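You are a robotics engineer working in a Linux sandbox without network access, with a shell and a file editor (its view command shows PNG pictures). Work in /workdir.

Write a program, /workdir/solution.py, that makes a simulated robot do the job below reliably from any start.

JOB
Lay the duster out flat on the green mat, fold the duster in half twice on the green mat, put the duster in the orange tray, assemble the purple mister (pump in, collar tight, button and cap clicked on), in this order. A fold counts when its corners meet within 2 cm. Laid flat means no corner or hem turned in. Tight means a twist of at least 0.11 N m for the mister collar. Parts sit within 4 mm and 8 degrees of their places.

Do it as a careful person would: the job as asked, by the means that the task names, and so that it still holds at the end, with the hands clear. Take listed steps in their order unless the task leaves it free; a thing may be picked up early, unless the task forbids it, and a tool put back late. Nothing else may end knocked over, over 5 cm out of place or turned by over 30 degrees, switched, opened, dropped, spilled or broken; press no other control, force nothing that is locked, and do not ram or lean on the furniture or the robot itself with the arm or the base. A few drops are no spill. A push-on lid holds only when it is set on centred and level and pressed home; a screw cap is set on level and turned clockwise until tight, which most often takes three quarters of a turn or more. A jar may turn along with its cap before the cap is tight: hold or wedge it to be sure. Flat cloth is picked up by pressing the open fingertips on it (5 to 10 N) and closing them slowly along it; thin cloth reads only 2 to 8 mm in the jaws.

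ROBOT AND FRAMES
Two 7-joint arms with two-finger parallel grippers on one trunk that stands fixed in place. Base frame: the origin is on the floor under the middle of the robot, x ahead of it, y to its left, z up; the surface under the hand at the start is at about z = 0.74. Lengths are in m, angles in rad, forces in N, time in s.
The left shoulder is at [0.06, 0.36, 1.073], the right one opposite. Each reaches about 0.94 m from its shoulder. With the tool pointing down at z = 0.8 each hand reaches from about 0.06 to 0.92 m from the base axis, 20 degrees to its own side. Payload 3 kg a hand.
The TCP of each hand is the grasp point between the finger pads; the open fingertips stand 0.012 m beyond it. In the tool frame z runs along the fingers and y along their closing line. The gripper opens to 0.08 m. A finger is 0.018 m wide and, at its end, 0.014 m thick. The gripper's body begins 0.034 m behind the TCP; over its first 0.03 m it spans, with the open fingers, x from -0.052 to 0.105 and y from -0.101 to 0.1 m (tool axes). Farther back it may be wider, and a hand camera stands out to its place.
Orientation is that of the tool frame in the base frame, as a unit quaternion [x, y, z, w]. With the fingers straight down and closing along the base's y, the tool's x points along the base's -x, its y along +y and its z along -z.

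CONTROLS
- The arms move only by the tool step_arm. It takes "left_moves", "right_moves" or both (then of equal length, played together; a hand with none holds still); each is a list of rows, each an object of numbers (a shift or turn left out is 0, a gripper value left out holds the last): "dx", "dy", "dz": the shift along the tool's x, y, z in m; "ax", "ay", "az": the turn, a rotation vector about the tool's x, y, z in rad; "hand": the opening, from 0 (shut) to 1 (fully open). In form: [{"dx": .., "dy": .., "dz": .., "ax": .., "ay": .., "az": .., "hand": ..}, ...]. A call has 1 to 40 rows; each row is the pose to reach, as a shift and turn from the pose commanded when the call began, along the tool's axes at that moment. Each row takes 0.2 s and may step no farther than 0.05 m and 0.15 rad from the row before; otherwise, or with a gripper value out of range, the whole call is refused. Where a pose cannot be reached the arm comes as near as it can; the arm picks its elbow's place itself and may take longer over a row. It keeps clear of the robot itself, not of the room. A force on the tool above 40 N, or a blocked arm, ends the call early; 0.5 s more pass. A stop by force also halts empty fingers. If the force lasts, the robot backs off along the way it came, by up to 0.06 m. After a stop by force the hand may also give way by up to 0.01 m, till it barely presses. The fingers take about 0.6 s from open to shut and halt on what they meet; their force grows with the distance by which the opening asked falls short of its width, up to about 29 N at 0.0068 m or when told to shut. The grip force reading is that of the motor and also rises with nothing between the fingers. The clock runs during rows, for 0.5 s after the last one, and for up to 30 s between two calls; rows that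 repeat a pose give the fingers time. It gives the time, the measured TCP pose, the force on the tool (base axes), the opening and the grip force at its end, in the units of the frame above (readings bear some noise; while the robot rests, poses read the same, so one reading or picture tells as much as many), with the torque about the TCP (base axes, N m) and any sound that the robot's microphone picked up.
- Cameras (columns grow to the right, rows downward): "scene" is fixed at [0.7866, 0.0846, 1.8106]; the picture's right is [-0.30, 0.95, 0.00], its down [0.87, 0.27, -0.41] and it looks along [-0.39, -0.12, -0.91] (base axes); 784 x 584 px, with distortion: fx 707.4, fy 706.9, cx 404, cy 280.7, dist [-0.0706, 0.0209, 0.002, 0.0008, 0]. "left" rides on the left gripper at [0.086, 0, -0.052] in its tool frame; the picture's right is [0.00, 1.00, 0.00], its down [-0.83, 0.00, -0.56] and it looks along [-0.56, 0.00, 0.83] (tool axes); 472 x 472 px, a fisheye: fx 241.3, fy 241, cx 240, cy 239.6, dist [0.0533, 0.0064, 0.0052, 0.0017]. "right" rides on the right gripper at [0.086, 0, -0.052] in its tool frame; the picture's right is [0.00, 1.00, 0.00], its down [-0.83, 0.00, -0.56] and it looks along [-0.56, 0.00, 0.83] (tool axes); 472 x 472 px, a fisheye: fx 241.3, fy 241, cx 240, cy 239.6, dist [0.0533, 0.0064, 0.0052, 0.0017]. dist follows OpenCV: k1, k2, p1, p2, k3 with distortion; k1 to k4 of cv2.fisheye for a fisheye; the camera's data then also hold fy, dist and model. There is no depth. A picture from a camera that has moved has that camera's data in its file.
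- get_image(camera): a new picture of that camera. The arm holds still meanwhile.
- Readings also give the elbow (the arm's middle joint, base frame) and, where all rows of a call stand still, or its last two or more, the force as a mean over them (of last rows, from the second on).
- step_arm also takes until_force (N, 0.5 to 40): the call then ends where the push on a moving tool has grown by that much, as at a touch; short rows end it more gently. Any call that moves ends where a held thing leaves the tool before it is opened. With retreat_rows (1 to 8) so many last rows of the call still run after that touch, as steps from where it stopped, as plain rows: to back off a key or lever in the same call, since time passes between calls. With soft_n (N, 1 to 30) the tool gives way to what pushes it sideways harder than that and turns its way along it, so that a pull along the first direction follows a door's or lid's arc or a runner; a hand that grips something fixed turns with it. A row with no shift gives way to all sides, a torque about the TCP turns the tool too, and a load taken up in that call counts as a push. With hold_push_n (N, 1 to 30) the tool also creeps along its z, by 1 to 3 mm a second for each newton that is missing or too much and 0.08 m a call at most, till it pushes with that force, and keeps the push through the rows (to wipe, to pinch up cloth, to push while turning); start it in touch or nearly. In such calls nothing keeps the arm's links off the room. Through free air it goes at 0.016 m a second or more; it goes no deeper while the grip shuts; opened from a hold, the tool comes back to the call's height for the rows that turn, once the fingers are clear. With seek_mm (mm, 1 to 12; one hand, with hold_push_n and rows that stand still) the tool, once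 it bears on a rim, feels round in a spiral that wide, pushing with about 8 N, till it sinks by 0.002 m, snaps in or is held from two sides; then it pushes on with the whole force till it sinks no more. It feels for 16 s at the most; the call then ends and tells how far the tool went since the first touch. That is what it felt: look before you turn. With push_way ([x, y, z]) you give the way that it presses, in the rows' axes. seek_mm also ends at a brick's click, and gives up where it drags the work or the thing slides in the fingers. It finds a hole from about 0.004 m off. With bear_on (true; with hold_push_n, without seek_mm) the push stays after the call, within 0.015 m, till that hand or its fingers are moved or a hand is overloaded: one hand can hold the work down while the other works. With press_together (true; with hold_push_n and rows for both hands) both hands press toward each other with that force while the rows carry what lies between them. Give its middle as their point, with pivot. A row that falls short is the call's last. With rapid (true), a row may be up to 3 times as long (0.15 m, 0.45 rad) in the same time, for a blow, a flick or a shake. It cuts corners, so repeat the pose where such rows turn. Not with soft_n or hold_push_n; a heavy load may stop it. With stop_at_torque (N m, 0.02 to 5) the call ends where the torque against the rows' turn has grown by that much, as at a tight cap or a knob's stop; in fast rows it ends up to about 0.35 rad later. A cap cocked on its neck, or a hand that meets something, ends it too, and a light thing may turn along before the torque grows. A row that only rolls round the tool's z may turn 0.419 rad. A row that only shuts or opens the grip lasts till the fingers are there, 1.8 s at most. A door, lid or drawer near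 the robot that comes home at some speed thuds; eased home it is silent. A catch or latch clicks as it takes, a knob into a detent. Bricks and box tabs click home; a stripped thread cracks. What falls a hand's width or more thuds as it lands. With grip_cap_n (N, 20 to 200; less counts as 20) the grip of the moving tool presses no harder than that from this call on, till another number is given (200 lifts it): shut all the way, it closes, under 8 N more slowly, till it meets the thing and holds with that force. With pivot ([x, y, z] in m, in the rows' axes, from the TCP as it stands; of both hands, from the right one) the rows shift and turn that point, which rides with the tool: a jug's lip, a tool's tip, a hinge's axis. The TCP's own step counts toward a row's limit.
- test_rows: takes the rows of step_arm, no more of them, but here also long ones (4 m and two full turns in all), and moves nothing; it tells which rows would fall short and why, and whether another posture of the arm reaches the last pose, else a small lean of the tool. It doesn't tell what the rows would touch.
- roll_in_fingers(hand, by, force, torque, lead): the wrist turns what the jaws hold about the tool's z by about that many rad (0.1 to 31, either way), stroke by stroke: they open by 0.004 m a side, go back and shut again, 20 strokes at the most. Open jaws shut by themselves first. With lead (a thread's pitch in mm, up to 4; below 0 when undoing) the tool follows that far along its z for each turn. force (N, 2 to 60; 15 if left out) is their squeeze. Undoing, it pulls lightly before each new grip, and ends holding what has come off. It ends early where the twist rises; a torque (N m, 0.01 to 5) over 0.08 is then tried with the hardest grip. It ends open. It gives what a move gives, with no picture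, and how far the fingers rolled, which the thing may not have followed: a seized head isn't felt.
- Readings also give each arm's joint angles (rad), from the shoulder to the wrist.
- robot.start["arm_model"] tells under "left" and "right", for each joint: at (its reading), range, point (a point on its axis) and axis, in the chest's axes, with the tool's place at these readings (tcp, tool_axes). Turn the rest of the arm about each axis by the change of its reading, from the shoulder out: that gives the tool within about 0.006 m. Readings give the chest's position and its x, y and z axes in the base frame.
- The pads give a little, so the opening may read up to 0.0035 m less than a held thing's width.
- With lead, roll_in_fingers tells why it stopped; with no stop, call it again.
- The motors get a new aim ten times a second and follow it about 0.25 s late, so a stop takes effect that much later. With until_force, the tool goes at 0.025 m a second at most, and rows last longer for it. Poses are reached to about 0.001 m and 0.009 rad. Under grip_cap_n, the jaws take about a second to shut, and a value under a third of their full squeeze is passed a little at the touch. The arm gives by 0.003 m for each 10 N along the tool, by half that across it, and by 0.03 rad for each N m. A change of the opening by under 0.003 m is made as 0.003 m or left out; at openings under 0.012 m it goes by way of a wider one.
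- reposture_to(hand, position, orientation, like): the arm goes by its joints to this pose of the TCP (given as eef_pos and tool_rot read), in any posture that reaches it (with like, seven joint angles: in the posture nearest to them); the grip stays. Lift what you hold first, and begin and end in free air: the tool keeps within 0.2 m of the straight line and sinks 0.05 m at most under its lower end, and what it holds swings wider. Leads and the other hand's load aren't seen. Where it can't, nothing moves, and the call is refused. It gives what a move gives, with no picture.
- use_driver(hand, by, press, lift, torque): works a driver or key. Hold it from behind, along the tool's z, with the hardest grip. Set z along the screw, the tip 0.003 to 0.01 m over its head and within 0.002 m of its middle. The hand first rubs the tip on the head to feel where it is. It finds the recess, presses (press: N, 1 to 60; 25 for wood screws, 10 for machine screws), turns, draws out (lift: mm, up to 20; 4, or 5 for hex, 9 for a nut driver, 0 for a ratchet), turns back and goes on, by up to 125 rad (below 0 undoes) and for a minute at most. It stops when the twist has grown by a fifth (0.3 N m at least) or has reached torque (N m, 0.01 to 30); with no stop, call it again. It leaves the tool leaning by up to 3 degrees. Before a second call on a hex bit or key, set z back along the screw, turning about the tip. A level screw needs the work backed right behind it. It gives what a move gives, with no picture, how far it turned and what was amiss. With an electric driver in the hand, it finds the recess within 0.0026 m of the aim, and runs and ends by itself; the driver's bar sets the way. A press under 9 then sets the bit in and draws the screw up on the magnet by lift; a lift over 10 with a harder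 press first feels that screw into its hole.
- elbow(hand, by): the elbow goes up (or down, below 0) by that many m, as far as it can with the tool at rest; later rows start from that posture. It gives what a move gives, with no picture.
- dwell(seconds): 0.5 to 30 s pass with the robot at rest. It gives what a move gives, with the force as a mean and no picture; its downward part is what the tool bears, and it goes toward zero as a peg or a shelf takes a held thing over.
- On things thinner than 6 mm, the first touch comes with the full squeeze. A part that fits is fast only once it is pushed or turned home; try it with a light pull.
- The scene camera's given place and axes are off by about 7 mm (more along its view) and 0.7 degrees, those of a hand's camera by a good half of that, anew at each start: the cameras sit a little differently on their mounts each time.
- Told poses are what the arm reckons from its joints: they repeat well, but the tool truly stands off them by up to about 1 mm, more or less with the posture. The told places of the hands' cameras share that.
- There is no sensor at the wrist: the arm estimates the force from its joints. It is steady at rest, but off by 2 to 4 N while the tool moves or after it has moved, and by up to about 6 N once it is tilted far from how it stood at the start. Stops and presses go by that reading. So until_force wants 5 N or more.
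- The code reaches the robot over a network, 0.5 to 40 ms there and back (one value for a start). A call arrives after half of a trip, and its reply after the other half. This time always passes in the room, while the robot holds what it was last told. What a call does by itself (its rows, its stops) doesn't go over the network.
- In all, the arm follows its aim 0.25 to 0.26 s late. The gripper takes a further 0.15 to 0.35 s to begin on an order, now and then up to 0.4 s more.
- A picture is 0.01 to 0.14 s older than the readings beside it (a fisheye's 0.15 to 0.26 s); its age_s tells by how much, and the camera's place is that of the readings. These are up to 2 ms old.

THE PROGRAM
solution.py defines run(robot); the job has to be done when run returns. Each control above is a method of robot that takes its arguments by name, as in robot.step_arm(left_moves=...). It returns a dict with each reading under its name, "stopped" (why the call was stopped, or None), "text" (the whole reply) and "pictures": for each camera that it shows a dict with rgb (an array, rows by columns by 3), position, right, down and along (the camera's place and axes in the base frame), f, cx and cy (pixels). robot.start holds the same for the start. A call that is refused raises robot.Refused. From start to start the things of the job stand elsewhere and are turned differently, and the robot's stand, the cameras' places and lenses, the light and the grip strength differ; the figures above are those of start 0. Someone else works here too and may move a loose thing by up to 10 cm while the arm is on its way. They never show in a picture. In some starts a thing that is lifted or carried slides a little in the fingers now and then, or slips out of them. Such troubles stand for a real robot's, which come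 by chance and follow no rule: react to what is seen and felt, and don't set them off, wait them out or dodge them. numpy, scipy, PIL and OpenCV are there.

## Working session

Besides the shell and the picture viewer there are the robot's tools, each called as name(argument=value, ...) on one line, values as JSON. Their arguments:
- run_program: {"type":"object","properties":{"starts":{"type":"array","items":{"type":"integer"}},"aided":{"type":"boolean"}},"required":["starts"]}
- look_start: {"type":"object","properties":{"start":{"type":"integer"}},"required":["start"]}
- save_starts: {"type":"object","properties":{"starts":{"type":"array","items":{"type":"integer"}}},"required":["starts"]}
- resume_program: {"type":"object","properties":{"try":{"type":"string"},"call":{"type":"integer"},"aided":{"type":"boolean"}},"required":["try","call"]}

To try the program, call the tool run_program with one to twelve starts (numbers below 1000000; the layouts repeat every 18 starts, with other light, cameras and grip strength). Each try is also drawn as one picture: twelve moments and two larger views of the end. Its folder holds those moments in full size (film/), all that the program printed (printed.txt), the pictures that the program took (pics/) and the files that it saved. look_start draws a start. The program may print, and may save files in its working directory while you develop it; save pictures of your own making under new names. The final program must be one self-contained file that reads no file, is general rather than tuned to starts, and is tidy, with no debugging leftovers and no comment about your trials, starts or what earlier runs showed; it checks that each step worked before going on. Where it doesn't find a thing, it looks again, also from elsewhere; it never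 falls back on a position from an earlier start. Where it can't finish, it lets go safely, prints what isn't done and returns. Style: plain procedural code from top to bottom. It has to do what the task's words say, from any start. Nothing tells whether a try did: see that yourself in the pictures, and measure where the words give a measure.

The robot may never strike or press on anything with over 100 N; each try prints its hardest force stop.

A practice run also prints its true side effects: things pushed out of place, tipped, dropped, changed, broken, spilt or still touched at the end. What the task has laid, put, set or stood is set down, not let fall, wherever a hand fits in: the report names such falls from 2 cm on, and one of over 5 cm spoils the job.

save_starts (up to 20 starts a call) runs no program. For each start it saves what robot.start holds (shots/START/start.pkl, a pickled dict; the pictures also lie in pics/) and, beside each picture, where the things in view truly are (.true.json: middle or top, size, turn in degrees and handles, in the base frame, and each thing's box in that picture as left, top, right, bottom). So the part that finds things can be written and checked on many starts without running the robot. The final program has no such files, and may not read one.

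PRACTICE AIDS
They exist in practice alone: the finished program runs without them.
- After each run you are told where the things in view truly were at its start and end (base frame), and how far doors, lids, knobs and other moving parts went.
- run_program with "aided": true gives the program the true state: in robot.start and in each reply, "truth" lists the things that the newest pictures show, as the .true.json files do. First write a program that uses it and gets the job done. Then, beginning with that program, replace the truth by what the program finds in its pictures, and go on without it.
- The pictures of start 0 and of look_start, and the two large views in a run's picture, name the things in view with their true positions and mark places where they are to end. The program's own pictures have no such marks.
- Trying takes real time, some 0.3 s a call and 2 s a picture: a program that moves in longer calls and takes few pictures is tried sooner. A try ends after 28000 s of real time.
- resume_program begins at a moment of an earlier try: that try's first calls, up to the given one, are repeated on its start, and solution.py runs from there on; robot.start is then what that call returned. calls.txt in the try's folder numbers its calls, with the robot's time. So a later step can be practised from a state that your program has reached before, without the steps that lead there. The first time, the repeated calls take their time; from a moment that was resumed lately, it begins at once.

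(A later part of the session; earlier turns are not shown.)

View /workdir/v/a.png

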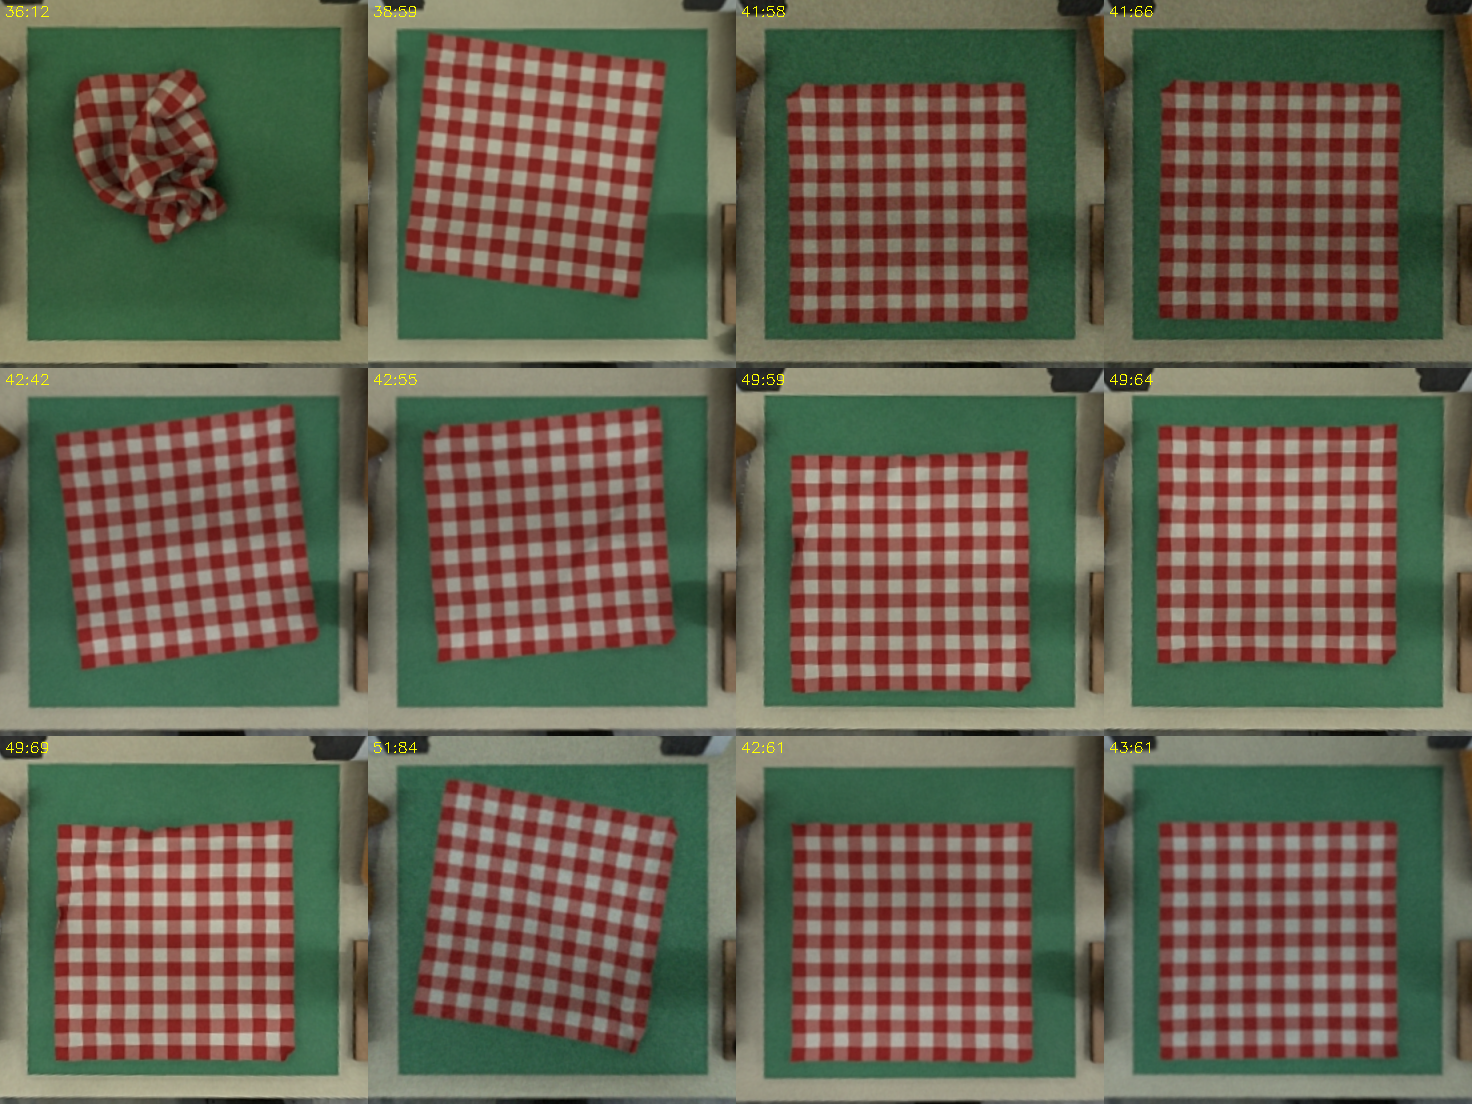

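```bash
cd /workdir; wc -l src/*; cat src/50_cloth_move.py
```

```text
   233 src/10_motion.py
    31 src/15_hand.py
   127 src/20_camera.py
   109 src/30_mat.py
   120 src/40_cloth_see.py
   645 src/50_cloth_move.py
   239 src/60_mister_see.py
   466 src/70_mister_move.py
    34 src/80_run.py
  2004 total
# ---------------------------------------------------------------- handling the duster

DUSTER = 0.30                   # its side
WIDE = 0.056                    # the opening for a pinch that can be smoothed out again
HEM_INSET, END_INSET = 0.042, 0.02
FLAP = 0.045                    # so much of a pinched hem hangs below the fingertips
TOUCH = MAT_TOP + TIP + 0.002   # the TCP's height with the fingertips on one layer
LIGHT = (0.002, 0.0, -0.002, -0.003)
FIRM = (-0.002, -0.003, -0.0035)
CLUTTER = 0.803                 # beside the mat the hands stay above this height


def at_mat(x, y):
    mat = now["mat"]
    return mat[:2] + x * heading(mat[2]) + y * heading(mat[2] + np.pi / 2)


def is_clear(q):
    """Whether the hand's body keeps off the bottle and above what stands beside the mat."""
    points = body_points(q)
    beside = np.abs((points[:, :2] - now["mat"][:2]) @ heading(now["mat"][2] + np.pi / 2)) > now["mat"][3] + 0.006
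    near = np.linalg.norm(points[:, :2] - now["bottle"][:2], axis=1) < 0.036
    least = np.select([near, beside & (off_tray(points) < 0.035), beside], [0.885, TRAY_RIM + 0.007, CLUTTER])
    return (points[:, 2] > least).all()


def reachable(hand, q):
    """The pose, leaning as far as the arm needs, and raised so that the hand's body clears the mat."""
    q = leaned_to_reach(hand, q)
    return shifted(q, [0, 0, max(0.0, MAT_TOP + 0.012 - body_points(q)[:, 2].min())])


def pinch_pose(hand, xy, yaws, pitches=(0.1, 0.0, 0.22, -0.12, -0.25)):
    """The first pose with one of these yaws and pitches in which the hand can pinch at xy; None if there is none."""
    for yaw in yaws:
        for pitch in pitches:
            q = unwound(hand, pose(xy, TOUCH + 0.007 * max(0.0, abs(pitch) - 0.1), yaw, pitch))
            if can_reach(hand, q) and is_clear(q):
                return q
    return None


def corner_pose(hand, tip, along, inward):
    """The pose on a corner with the fingers closing across its hem; along leads from the tip along that hem."""
    return pinch_pose(hand, tip + END_INSET * along + HEM_INSET * inward, bearing(along) + np.array([0.0, 0.12, -0.12, 0.24, -0.24]))


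def stroke_pose(hand, xy, by, yaw):
    """The pose that sets shut fingertips on xy, leaning as far as the arm needs to draw them this far; None if there is none."""
    ways = [(turn, pitch) for turn in np.arange(-2.2, 2.3, 0.2) for pitch in (0.0, 0.1, 0.25, 0.45)]
    for turn, pitch in sorted(ways, key=lambda way: abs(way[0]) + 2 * abs(way[1] - 0.1)):
        ends = [leaned_to_reach(hand, pose(spot, TOUCH, yaw + turn, pitch)) for spot in (xy, xy + by)]
        q = unwound(hand, max(ends, key=lambda q: np.linalg.norm(q[4:])))
        tips = finger_points(q, 0.0)
        low = tips[:, 2].min() + 0.003 * max(0.0, np.linalg.norm(q[4:]) - 0.1)
        q = shifted(q, np.r_[xy - tips[tips[:, 2] < low + 0.002, :2].mean(0), MAT_TOP + 0.001 - low])
        if all(can_reach(hand, one) and is_clear(one) for one in (q, shifted(q, by / 2), shifted(q, by))) and body_points(q)[:, 2].min() > MAT_TOP + 0.012:
            return q
    return None


def holding(hands, least=0.0011):
    return all(least < opening(hand) < 0.02 for hand in hands)


def press_along(poses, step, widths=None):
    """Fingertips on cloth meet brief jolts; the move is taken up again after them."""
    for _ in range(3):
        if not follow({hand: [q] for hand, q in poses.items()}, step, 0.14, widths, rest=1):
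            break


def close_on(poses, heights, width, least=0.0017):
    """Press the open fingertips on the cloth and close them, at each of these heights in turn till all hands have cloth."""
    empty = list(poses)
    for number, height in enumerate(heights):
        if number:
            set_jaws(dict.fromkeys(empty, width))
        for _ in range(4):
            if max(map(opening, empty)) > 0.014:
                press_along({hand: shifted(poses[hand], [0, 0, height]) for hand in empty if opening(hand) > 0.014}, 0.005)
            if not set_jaws(dict.fromkeys(empty, 0.0))["stopped"]:
                break
        log("PINCH", height, [(hand, float(tool(hand)[2].round(4)), opening(hand), now[hand + "_force"][2]) for hand in empty])  #dev
        empty = [hand for hand in poses if not holding([hand], least)]
        if not empty:
            break
    return holding(poses)


def pinch(poses, heights=FIRM, width=WIDE):
    if any(q is None for q in poses.values()):
        log("MISS no pinch pose", poses)  #dev
        return False
    if travel({hand: shifted(q, [0, 0, 0.04]) for hand, q in poses.items()}, widths=dict.fromkeys(poses, width), rest=1):
        return False
    follow({hand: [shifted(q, [0, 0, 0.012])] for hand, q in poses.items()}, 0.03, 0.14)
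    return close_on(poses, heights, width)


def lift(hands, by=0.08):
    return follow({hand: [leaned_to_reach(hand, shifted(tool(hand), [0, 0, by]))] for hand in hands}, 0.04, 0.14)


def let_go(hands, width=0.04):
    """Open and rise. Shutting and opening once more frees cloth that clings to a pad."""
    set_jaws(dict.fromkeys(hands, width))
    lift(hands)
    set_jaws(dict.fromkeys(hands, 0.0))
    set_jaws(dict.fromkeys(hands, width))


def look_at_duster():
    travel({"right": parking("right")})
    return cloth_view(look_from("left", view_pose("left", now["mat"][:2], 1.14, 0.0, 0.4)))


def hanging_shape(shots, top):
    """The points under the hand at which all the pictures show the duster."""
    line = np.arange(-0.15, 0.15, 0.004)
    points = np.stack(np.meshgrid(top[0] + line, top[1] + line, top[2] - np.arange(0.1, 0.42, 0.004), indexing="ij"), -1)
    votes, empty = 0, False
    for shot in shots:
        red, blue, _ = tints(shot["rgb"])
        woven = grown(closed(opened((red > 0.3) & (blue > -0.2) & (blue < 0.25), 1), 13), 1)
        pixels = project(shot, points)
        seen, hit = in_sight(shot, pixels), sample(woven.astype(np.uint8), pixels) > 0
        votes, empty = votes + (seen & hit), empty | (seen & ~hit)
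    labels, count = ndimage.label((votes >= 2) & ~empty, np.ones((3, 3, 3)))
    sizes = np.bincount(labels.ravel())[1:]
    return points[labels == 1 + np.argmax(sizes)] if count and sizes.max() > 300 else None


def take_any_edge(view, attempt):
    """The left hand pinches the outline: of a heap anywhere, else a little way from a corner."""
    depth = ndimage.distance_transform_edt(view["mask"]) * view["cell"]
    places = cell_places(view)
    middle, ring = places[view["mask"]].mean(0), places[np.abs(depth - min(0.026, 0.8 * depth.max())) < 0.001]
    spots = [tip["at"] + 0.105 * tip[way] for tip in cloth_tips(view) if is_corner(tip) for way in ("ahead", "behind")]
    way = heading((2.2, 1.0, 3.3, 0.2)[attempt % 4])
    spread = cloth_area(view) > 0.4 * DUSTER ** 2
    costs = np.linalg.norm(ring - max(spots, key=lambda spot: spot @ way), axis=1) if spread and spots else -ring @ way
    for spot in ring[np.argsort(costs - on_mat(ring, 0.015))[::40]]:
        q = pinch_pose("left", spot, bearing(middle - spot) + np.add.outer([0.0, 0.3, -0.3, 0.7, -0.7, 1.2, -1.2], [0.0, np.pi]).ravel())
        if q is not None:
            return pinch({"left": q}, *((FIRM, 0.045) if spread and attempt else (LIGHT, 0.034)))
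    return False


def take_lowest_corner():
    """The left hand hangs the duster up and the right one takes its lowest point, which is a corner."""
    top = leaned_to_reach("left", pose(at_mat(-0.05, 0.0), 1.36, -1.2))
    move("left", shifted(tool("left"), [0, 0, 0.12]), unwound("left", top), step=0.06)
    if not holding(["left"]):
        return False
    shots = []
    for yaw in (0.6, 2.1, 1.35):
        swing("right", view_pose("right", top[:2], top[2] - 0.23, yaw, -0.75, 0.28))
        set_jaws({"right": FULL_OPEN})
        shots.append(picture("right"))
    shape = hanging_shape(shots, top)
    if shape is None or not holding(["left"]):
        return False
    lowest = shape[:, 2].min()
    tip = shape[shape[:, 2] < lowest + 0.003]
    tip = tip[np.argmin(np.linalg.norm(tip - tip.mean(0), axis=1))]
    grip = shape[(np.abs(shape[:, 2] - lowest - 0.022) < 0.005) & (np.linalg.norm(shape - tip, axis=1) < 0.045)].mean(0)
    log("HANG", top[:3], "lowest", shape[shape[:, 2] < lowest + 0.003].mean(0), "grip", grip, truth("duster"))  #dev
    goal = pose(grip[:2], grip[2], 1.7, -1.3)
    swing("right", shifted(goal, -0.11 * axes(goal)[:, 2] - 0.01 * UP))
    creep("right", shifted(goal, -0.02 * axes(goal)[:, 2] - 0.01 * UP), goal, rest=1)
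    set_jaws({"right": 0.0})
    log("TAKEN", opening("left"), opening("right"), truth("duster"))  #dev
    return holding(HANDS)


def held_pair(middle, way, z, span, pitch=0.1):
    """The two hands' poses, side by side and facing this way, with their cameras outward."""
    return {hand: reachable(hand, pose(middle + SIDE[hand] * span / 2 * heading(way + np.pi / 2), z, way - SIDE[hand] * np.pi / 2, pitch))
            for hand in HANDS}


def move_pair(steps, *limits, hands=HANDS, **options):
    return follow({hand: [unwound(hand, step[hand]) for step in steps] for hand in hands}, *limits, **options)


def hands_apart():
    return float(np.linalg.norm(tool("left")[:3] - tool("right")[:3]))


def laying_arc(start, end, high, low):
    """Places and heights along which hanging cloth is drawn onto a top, its lower end first and always a little taut."""
    return [(start + (end - start) * share, low + (high - low) * (1 - share ** 1.5)) for share in np.linspace(0.0, 1.0, 12)]


def hang_up(there):
    """Both hands lift the duster clear of the mat and bring it to these poses. Tells whether they still hold it."""
    here, there = {hand: tool(hand) for hand in HANDS}, {hand: unwound(hand, there[hand]) for hand in HANDS}
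    lines = [(poses["left"] - poses["right"])[:2] for poses in (here, there)]
    ready = []
    for share in np.linspace(0.1, 1.0, 6):
        between = {hand: here[hand] + share * (there[hand] - here[hand]) for hand in HANDS}
        middle = (between["left"] + between["right"])[:2] / 2
        span = np.linalg.norm(lines, axis=1) @ [1 - share, share]
        half = span / 2 * heading(bearing(lines[0]) + share * wrap(bearing(lines[1]) - bearing(lines[0])))
        ready.append({hand: reachable(hand, np.r_[middle + SIDE[hand] * half, there[hand][2] + 0.05, between[hand][3:]]) for hand in HANDS})
    stop = move_pair(ready + [there], 0.05, 0.2, rest=2)
    log("READY", stop, opening("left"), opening("right"), truth("duster"))  #dev
    return not stop and holding(HANDS)


def pull_taut(most):
    """The hands move apart till the cloth pulls. Returns the span at which it is just slack."""
    half = (tool("left") - tool("right"))[:3] * max(0.0, most / hands_apart() - 1) / 2
    before = hands_apart()  #dev
    follow({hand: [shifted(tool(hand), SIDE[hand] * half)] for hand in HANDS}, 0.003, 0.14, until_force=5)
    log("TAUT", round(before, 4), round(hands_apart(), 4), now["left_force"], now["right_force"], opening("left"), opening("right"))  #dev
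    return hands_apart() - 0.005


def lay_down(arc):
    """Both hands follow the arc. Tells whether they still hold the duster."""
    stop = move_pair(arc, 0.045, 0.14)
    log("LAID", stop, opening("left"), opening("right"), now["left_force"], now["right_force"], truth("duster"))  #dev
    if now.get("peek"): picture("left"); picture("right")  #dev
    return not stop and holding(HANDS)


def put_hem_down(hands, forward):
    """The hem hangs from the pinch as a flap; drawing back on the way down lays it out ahead."""
    steps = ((0.003, 0.017), (0.02, 0.027), (0.04, 0.037))
    follow({hand: [shifted(tool(hand), np.r_[-back * forward, -down]) for back, down in steps] for hand in hands}, 0.012, 0.14)
    let_go(hands, 0.03)


def tug(corners):
    """Shut fingertips press on the very corners and draw them along the mat; corners gives each hand's pose and shift."""
    poses = {hand: q for hand, (q, _) in corners.items()}
    if travel({hand: shifted(q, [0, 0, 0.03]) for hand, q in poses.items()}, 0.9, dict.fromkeys(poses, 0.0), rest=1):
        return
    follow({hand: [shifted(q, [0, 0, 0.01])] for hand, q in poses.items()}, 0.03, 0.14)
    press_along({hand: shifted(q, [0, 0, -0.001]) for hand, q in poses.items()}, 0.005)
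    press_along({hand: shifted(q, np.r_[by, -0.001]) for hand, (q, by) in corners.items()}, 0.01)
    log("TUGGED", {h: c[1].round(3) for h, c in corners.items()}, [now[h + "_force"] for h in corners], truth("duster"))  #dev
    lift(list(poses))


def corner_strokes(view, drawn):
    """The hem that was drawn this way is slack. Its corners are to be drawn to their places. Once they are there, the corners of
    the smooth hem are to be drawn away from it, so that it trails and unrolls. Returns each hand's pose and shift, or None."""
    edges = cloth_edges(view, 4)
    if len(edges) < 4:
        return None
    number = int(np.argmax([np.cos(edge["inward"] - drawn) for edge in edges]))
    smooth, _, slack, _ = edges[number:] + edges[:number]
    if min(edge["length"] for edge in edges) < DUSTER - 0.1 or abs(smooth["length"] - DUSTER) > 0.016 or not all(map(is_corner, smooth["tips"])):
        return None
    out, middle = heading(smooth["inward"]), (smooth["tips"][0]["at"] + smooth["tips"][1]["at"]) / 2
    asides = [heading(smooth["inward"] + side * np.pi / 2) for side in (-1, 1)]
    needs = [middle + DUSTER * out + DUSTER / 2 * aside - tip["at"] for tip, aside in zip(slack["tips"], asides)]
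    tips, shifts = slack["tips"], [need + 0.004 * (out + aside) for need, aside in zip(needs, asides)]
    amiss = max(max(need @ out, need @ aside, 0.5 * np.linalg.norm(need)) for need, aside in zip(needs, asides))
    room = at_mat(-0.18 * np.cos(drawn), 0.01) - middle
    if amiss < 0.018 and -room @ out > 0.02:
        room = np.clip(room, [-0.06, -0.015], [0.06, 0.015])
        tips, shifts, out = smooth["tips"][::-1], [room + 0.003 * aside for aside in asides], -out
    elif amiss < 0.008:
        return None
    hands = ["left" if aside[1] > 0 else "right" for aside in asides]
    strokes = {hand: (stroke_pose(hand, tip["end"] - 0.009 * aside - 0.011 * out, by, bearing(-aside)), by)
               for hand, tip, aside, by in zip(hands, tips, asides, shifts)}
    log("STROKES", "tug" if tips is slack["tips"] else "drag", round(amiss, 3), {h: (None if q is None else q.round(2), by.round(3)) for h, (q, by) in strokes.items()})  #dev
    return strokes if len(strokes) == 2 and all(q is not None for q, _ in strokes.values()) else None


def give_up_grips():
    """Lower whatever the hands hold onto the middle of the mat, and let go."""
    set_jaws({hand: 0.0 if opening(hand) < 0.02 else opening(hand) for hand in HANDS}, 3)
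    hand = "left" if holding(["left"]) else "right"
< truncated lines 291-393 >
...nd spread_out(drawn)
        else:
            return None
        if not done:
            log("MISS")  #dev
            give_up_grips()
            drawn, least = 0.0, 0.8
        view = find_duster()
    return view


# ---------------------------------------------------------------- folding

LENGTHWISE = -np.pi / 6         # the way along the duster once it is folded
SCOOP = 0.045                   # so much of an edge is pushed up into the jaws


def fold_once(view):
    """The hands lift the middle line till the halves hang together, and draw them onto the mat."""
    edges = sorted(cloth_edges(view, 4), key=lambda edge: np.sin(edge["inward"]))
    left, right = edge_middle(edges[0]), edge_middle(edges[-1])
    across, turns = unit(left - right), np.array([0.0, 0.12, -0.12, 0.24, -0.24])
    if not pinch({"left": pinch_pose("left", left - 0.017 * across, bearing(-across) + turns),
                  "right": pinch_pose("right", right + 0.017 * across, bearing(across) + turns)}, FIRM, 0.045):
        return let_go(HANDS, 0.045)
    hang, span, way = MAT_TOP + TIP + DUSTER / 2 - 0.014, hands_apart() - 0.004, LENGTHWISE + np.pi / 2
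    if move_pair([held_pair((left + right) / 2, bearing(across) - np.pi / 2, hang + 0.025, span)], 0.04, 0.14):
        return give_up_grips()
    span = pull_taut(span + 0.024) + 0.003
    end = at_mat(np.clip(0.58 - now["mat"][0], -0.006, 0.025), -0.02) + (DUSTER / 4 - 0.022) * heading(way)
    arc = [held_pair(place, way, z, span) for place, z in laying_arc(end - 0.165 * heading(way), end, hang, TOUCH + 0.006)]
    if not hang_up(arc[0]) or not lay_down(arc[1:]):
        return give_up_grips()
    return let_go(HANDS, 0.03)


def pin_and_set(poses, inward, width):
    """The jaws go slowly to this width, while the finger that lies this way keeps its place. The poses are those for shut jaws."""
    for _ in range(5):
        rows = {}
        for hand, q in poses.items():
            widths = np.linspace(opening(hand), width, 13)[[*range(13), 12]]
            rows[hand + "_moves"] = [row_to(tool(hand), shifted(q, -was / 2 * inward), aim) for was, aim in zip(widths, widths[1:])]
        if not order("step_arm", **rows)["stopped"]:
            return


def scoop(poses, inward):
    """A pinch takes only the layer that it touches. So one fingertip pins all layers, and the other, on the mat, pushes their edges in."""
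    press_along({hand: np.r_[tool(hand)[:2], q[2:]] for hand, q in poses.items()}, 0.005)
    press_along({hand: shifted(q, -opening(hand) / 2 * inward) for hand, q in poses.items()}, 0.005)
    if now.get("peek"): picture("right"); log("DOWN", now["npic"], [(now[h + "_force"], now[h + "_torque"]) for h in poses], truth("duster"))  #dev
    pin_and_set(poses, inward, 0.013)
    if now.get("peek"): picture("right"); log("TENT", now["npic"], [(now[h + "_force"], opening(h)) for h in poses], truth("duster"))  #dev
    return close_on({hand: shifted(q, -0.004 * inward) for hand, q in poses.items()}, [0.0], WIDE)


def held_end(place, z, way, span):
    """The right hand's pose at this place and the left one's beside it, both facing this way. The left one leans away to have room."""
    poses = {"right": pose(place, z, way + np.pi / 2, -0.06), "left": pose(place + span * heading(way + np.pi / 2), z + 0.002, way - np.pi / 2, -0.46)}
    for lean in np.arange(0.04, 0.4, 0.02):
        leaned = {hand: unwound(hand, shifted(q, np.r_[0, 0, 0, 0, lean * heading(way - np.pi / 2)])) for hand, q in poses.items()}
        if all(stretch(hand, q) < 0.695 for hand, q in leaned.items()):
            break
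    return leaned


def is_halved(view):
    """Whether the duster lies lengthwise as an oblong of two layers whose corners meet."""
    edges = sorted(cloth_edges(view, 4), key=lambda edge: np.cos(edge["inward"] - LENGTHWISE))
    if len(edges) < 4 or np.cos(edges[-1]["inward"] - LENGTHWISE) < 0.95 or not all(is_corner(edge["tips"][0]) for edge in edges):
        return False
    return (all(abs(edge["length"] - DUSTER / 2) < 0.009 for edge in (edges[0], edges[-1]))
            and all(abs(edge["length"] - DUSTER) < 0.017 for edge in edges[1:3]))


def lay_end_over(start, corner, way, span):
    """The hands carry the end from this start over to the far corner, aiming anew on the way, and stroke its edge out there."""
    line = corner - 0.056 * heading(way) + 0.012 * heading(way + np.pi / 2) - start
    lay_down([held_end(start + share * line, TOUCH + up, way, span) for share, up in ((0.02, 0.03), (0.12, 0.07), (0.3, 0.098), (0.5, 0.105), (0.65, 0.1))])
    view = cloth_view(picture("right"))
    seen = view and outer_corner(view, corner, way - np.pi / 4)
    if seen and np.linalg.norm(seen[0] - corner) < 0.04:
        corner, way = seen[0], seen[1] + np.pi / 4
    ahead = heading(way)
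    line = corner - 0.056 * ahead + 0.012 * heading(way + np.pi / 2) - start
    arc = [held_end(start + share * line, TOUCH + up, way, span) for share, up in ((0.78, 0.082), (0.9, 0.055), (0.98, 0.025), (1.0, 0.009))]
    lay_down(arc)
    pin_and_set(arc[-1], -ahead, 0.04)
    if now.get("peek"): picture("right"); log("OPEN", now["npic"], now["right_force"], *gaps(way))  #dev
    move_pair([held_end(start + line + by * ahead, TOUCH + up, way, span) for by, up in ((0.04, 0.011), (0.062, 0.008), (0.068, 0.008))], 0.01, 0.14)
    if now.get("peek"): picture("right"); log("SWEPT", now["npic"], now["right_force"], *gaps(way))  #dev
    if now.get("iron"): press_along(held_end(start + line + 0.068 * ahead, TOUCH + 0.003, way, span), 0.005)  #dev
    if now.get("iron"): picture("right"); log("IRON", now["npic"], now["left_force"], now["right_force"], *gaps(way)); order("dwell", seconds=now["iron"])  #dev


def fold_again(view):
    """The hands take the near end, both layers of it, and lay it over onto the far end."""
    edges = sorted(cloth_edges(view, 4), key=lambda edge: np.cos(edge["inward"] - LENGTHWISE))
    way, span = edges[-1]["inward"], edges[-1]["length"] - 0.026
    ahead, aside = heading(way), heading(way + np.pi / 2)
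    start = edges[-1]["tips"][1]["at"] + SCOOP * ahead + 0.014 * aside
    poses = held_end(start, TOUCH - 0.001, way, span)
    above = {hand: shifted(q, np.r_[-(WIDE / 2 + (hand == "right") * 0.008) * ahead, 0.08]) for hand, q in poses.items()}
    stop = travel({"left": shifted(above["left"], 0.1 * aside), "right": above["right"]}, widths=dict.fromkeys(HANDS, WIDE), rest=1)
    stop = stop or creep("left", above["left"]) or move_pair([{hand: shifted(q, [0, 0, -0.068]) for hand, q in above.items()}], 0.03, 0.14)
    if not stop and scoop(poses, ahead):
        if now.get("peek"): picture("right"); log("NECK", now["npic"], *gaps(way))  #dev
        lay_end_over(start, edges[0]["tips"][0]["at"], way, span)
    elif not stop:
        pin_and_set(poses, ahead, WIDE)
    follow({"left": [shifted(tool("left"), [0, 0, 0.04]), shifted(tool("left"), np.r_[0.13 * heading(way + 2.0), 0.1])],
            "right": [shifted(tool("right"), [0, 0, 0.04]), shifted(tool("right"), [0, 0, 0.1])]}, 0.04, 0.14)


def open_corner(view, outward):
    """The corner of the twice folded duster at which its own four corners meet, and the way that it points; None if they don't meet.
    The top layer's stripes tell how far it ends short of the others, and the outline how far any layer stands out."""
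    rim = cloth_rim(view)
    found = outer_corner(view, rim.mean(0) + 0.1 * heading(outward), outward)
    if found is None:
        return None
    gaps = []
    for turn, side, gain in ((-0.75 * np.pi, 0.1555, 2.4), (0.75 * np.pi, 0.1575, 1.2)):
        even, start = stripes(view, found[0], found[1] + turn)
        gaps.append(max(start - 0.003, 2 * (0.003 - start), gain * abs(np.ptp(rim @ heading(found[1] + turn)) - side)) if even > 0.3 else np.inf)
        log("MEET", now.get("npic"), round(even, 2), round(start * 1000), round(1000 * np.ptp(rim @ heading(found[1] + turn)), 1), round(1000 * gaps[-1], 1))  #dev
    return found if np.hypot(*gaps) < 0.017 else None


# ---------------------------------------------------------------- the tray

TRAY_SIDE, TRAY_RIM, TRAY_FLOOR = 0.21, 0.775, 0.744


def look_for_tray():
    """Measures the tray's middle and turn. Returns the picture that shows it, or None."""
    spots = [now["tray"][0]] if "tray" in now else []
    spots += [at_mat(0.12, -0.3), at_mat(0.0, -0.5), at_mat(0.15, -0.55), at_mat(0.1, 0.0)]
    for _ in range(6):
        if not spots:
            break
        spot = spots.pop(0)
        shot = look_from("right", view_pose("right", spot, 1.15, 0.0, 0.28, 0.07))
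        view = top_view(shot, spot, 0.4, TRAY_RIM, 0.002)
        red, blue, _ = tints(view["rgb"])
        orange = (red > 0.28) & (blue < -0.55) & view["seen"]
        for patch in patches(opened(ndimage.binary_fill_holes(opened(orange, 1)), 4), 1000)[:1]:
            box = to_world(view, cv2.boxPoints(cv2.minAreaRect(outline(patch))))
            log("TRAYBOX", now["npic"], box.mean(0), np.linalg.norm(box - np.roll(box, 1, 0), axis=1), truth("duster tray"))  #dev
            if np.abs(np.linalg.norm(box - np.roll(box, 1, 0), axis=1) - TRAY_SIDE).max() < 0.014:
                now["tray"] = box.mean(0), wrap(4 * bearing(box[1] - box[0])) / 4
                return shot
            spots.insert(0, box.mean(0))
    return None


def off_tray(points):
    """How far outside the tray's rim these points lie."""
    middle, turn = now["tray"]
    return np.maximum(*(np.abs((points[..., :2] - middle) @ heading(turn + side)) for side in (0.0, np.pi / 2))) - TRAY_SIDE / 2


def over_tray(place, z, way):
    """The right hand's pose with the jaws closing this way, and with the hand's body clear of the rim."""
    q = unwound("right", leaned_to_reach("right", pose(place, z, way + np.pi / 2)))
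    points = body_points(q)
    return shifted(q, [0, 0, max(0.0, (np.where(off_tray(points) > -0.02, TRAY_RIM + 0.008, TRAY_FLOOR + 0.02) - points[:, 2]).max())])


def draw_into_tray(tip, outward):
    """Hung from one hand, the folded duster would collapse. So the right hand takes its four corners together,
    and draws it low over the tray's rim and on to the tray's far corner."""
    middle, turn = now["tray"]
    start = tip - 0.05 * heading(outward)
    for pitch in np.arange(0.0, -0.5, -0.02):
        q = unwound("right", pose(start, TOUCH - 0.0005 - 0.007 * pitch, outward + np.pi / 2, pitch, -0.06))
        if stretch("right", q) < 0.695:
            break
    if travel({"right": shifted(q, np.r_[0.037 * heading(outward), 0.02])}, widths={"right": 0.066}, rest=1):
        return lift(["right"])
    if not scoop({"right": q}, -heading(outward)):
        pin_and_set({"right": q}, -heading(outward), 0.066)
        return lift(["right"])
    if now.get("peek"): picture("right"); log("TNECK", now["npic"], *gaps(outward))  #dev
    path = [(start + 0.004 * heading(outward), TOUCH + 0.012, outward)]
    for x, y, z, way in ((-0.012, 0.125, 0.796, -1.45), (-0.008, 0.085, 0.796, -1.5), (-0.005, 0.045, 0.78, -1.45), (0.0, 0.0, 0.772, -1.2),
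                         (0.014, -0.033, 0.772, -0.75), (0.044, -0.044, 0.772, -0.6), (0.044, -0.044, 0.765, -np.pi / 4)):
        path.append((middle + x * heading(turn) + y * heading(turn + np.pi / 2), z, turn + way))
    steps = [over_tray(*step) for step in path]
    if creep("right", *steps, step=0.02):
        return give_up_grips()
    if now.get("peek"): picture("right"); log("DRAWN", now["npic"], opening("right"), *gaps(turn))  #dev
    pin_and_set({"right": steps[-1]}, -heading(turn - np.pi / 4), 0.03)
    lift(["right"], 0.04)
    if now.get("peek"): picture("right"); log("TFREE", now["npic"], *gaps(turn))  #dev
    if now.get("iron"):  #dev
        spot = middle + 0.095 * heading(turn - np.pi / 4)  #dev
        creep("right", over_tray(spot, 0.8, turn - np.pi / 4), width=0.0, rest=3)  #dev
        creep("right", over_tray(spot, 0.77, turn - np.pi / 4))  #dev
        press_along({"right": over_tray(spot, TRAY_FLOOR + TIP + 0.004, turn - np.pi / 4)}, 0.005)  #dev
        picture("right"); log("TPRESS", now["npic"], now["right_force"], *gaps(turn))  #dev
        order("dwell", seconds=now["iron"])  #dev
    return lift(["right"])


def look_into_tray():
    """The view of the duster in or by the tray, or None."""
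    make_way_for("right")
    shot = look_for_tray()
    return shot and cloth_view(shot, now["tray"][0], TRAY_FLOOR + 0.004)


def take_out_of_tray():
    view = look_into_tray()
    if view is not None:
        places = cell_places(view)
        depth = ndimage.distance_transform_edt(view["mask"]) * (off_tray(places) < -0.04)
        if depth.any():
            pinch({"right": over_tray(places.reshape(-1, 2)[np.argmax(depth)], TOUCH + 0.001, now["tray"][1] - np.pi / 2)}, LIGHT, 0.034)
            give_up_grips()


def find_duster():
    """A view of the duster on or near the mat; out of the tray it is fetched back. None if it isn't to be found."""
    view = look_at_duster()
    if view is None or on_mat(cell_places(view)[view["mask"]]).mean() < 0.35:
        take_out_of_tray()
        view = look_at_duster()
    for spot in (at_mat(0.2, 0.0), at_mat(0.0, 0.3), at_mat(0.0, -0.2)):
        view = view or cloth_view(look_from("left", view_pose("left", spot, 1.14, 0.0, 0.4)), spot)
    show(view)  #dev
    return view


def put_duster_away():
    """Lay the duster flat, fold it twice and put it in the tray. What fails is begun again. Returns what isn't done, or None."""
    view, problem = find_duster(), None
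    for _ in range(8):
        view = lay_flat(view)
        if view is None:
            return "the duster is not laid flat"
        log("RESULT flat", now["npic"], "call", now["calls"], "t", now["time"], truth("duster") and truth("duster")["lies_open"])  #dev
        fold_once(view)
        view, problem = find_duster(), "the duster is not folded"
        log("RESULT fold1", now["npic"], "call", now["calls"], view and is_halved(view), pair_gaps())  #dev
        for _ in range(2):
            if view is not None and is_halved(view):
                fold_again(view)
                view = find_duster()
                log("RESULT fold2", now["npic"], "call", now["calls"], *gaps(LENGTHWISE))  #dev
        for _ in range(2):
            corner = view and open_corner(view, LENGTHWISE - np.pi / 4)
            if corner:
                make_way_for("right")
                if look_for_tray() is None:
                    return "the tray is not to be found"
                draw_into_tray(*corner)
                view, problem = look_into_tray(), "the duster does not lie folded in the tray"
                log("RESULT tray", now["npic"], "call", now["calls"], view and off_tray(cloth_rim(view)).max().round(3), *gaps(now["tray"][1]))  #dev
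                if view and off_tray(cloth_rim(view)).max() < -0.003 and open_corner(view, now["tray"][1] - np.pi / 4):
                    return None
                view = find_duster()
    return problem
```

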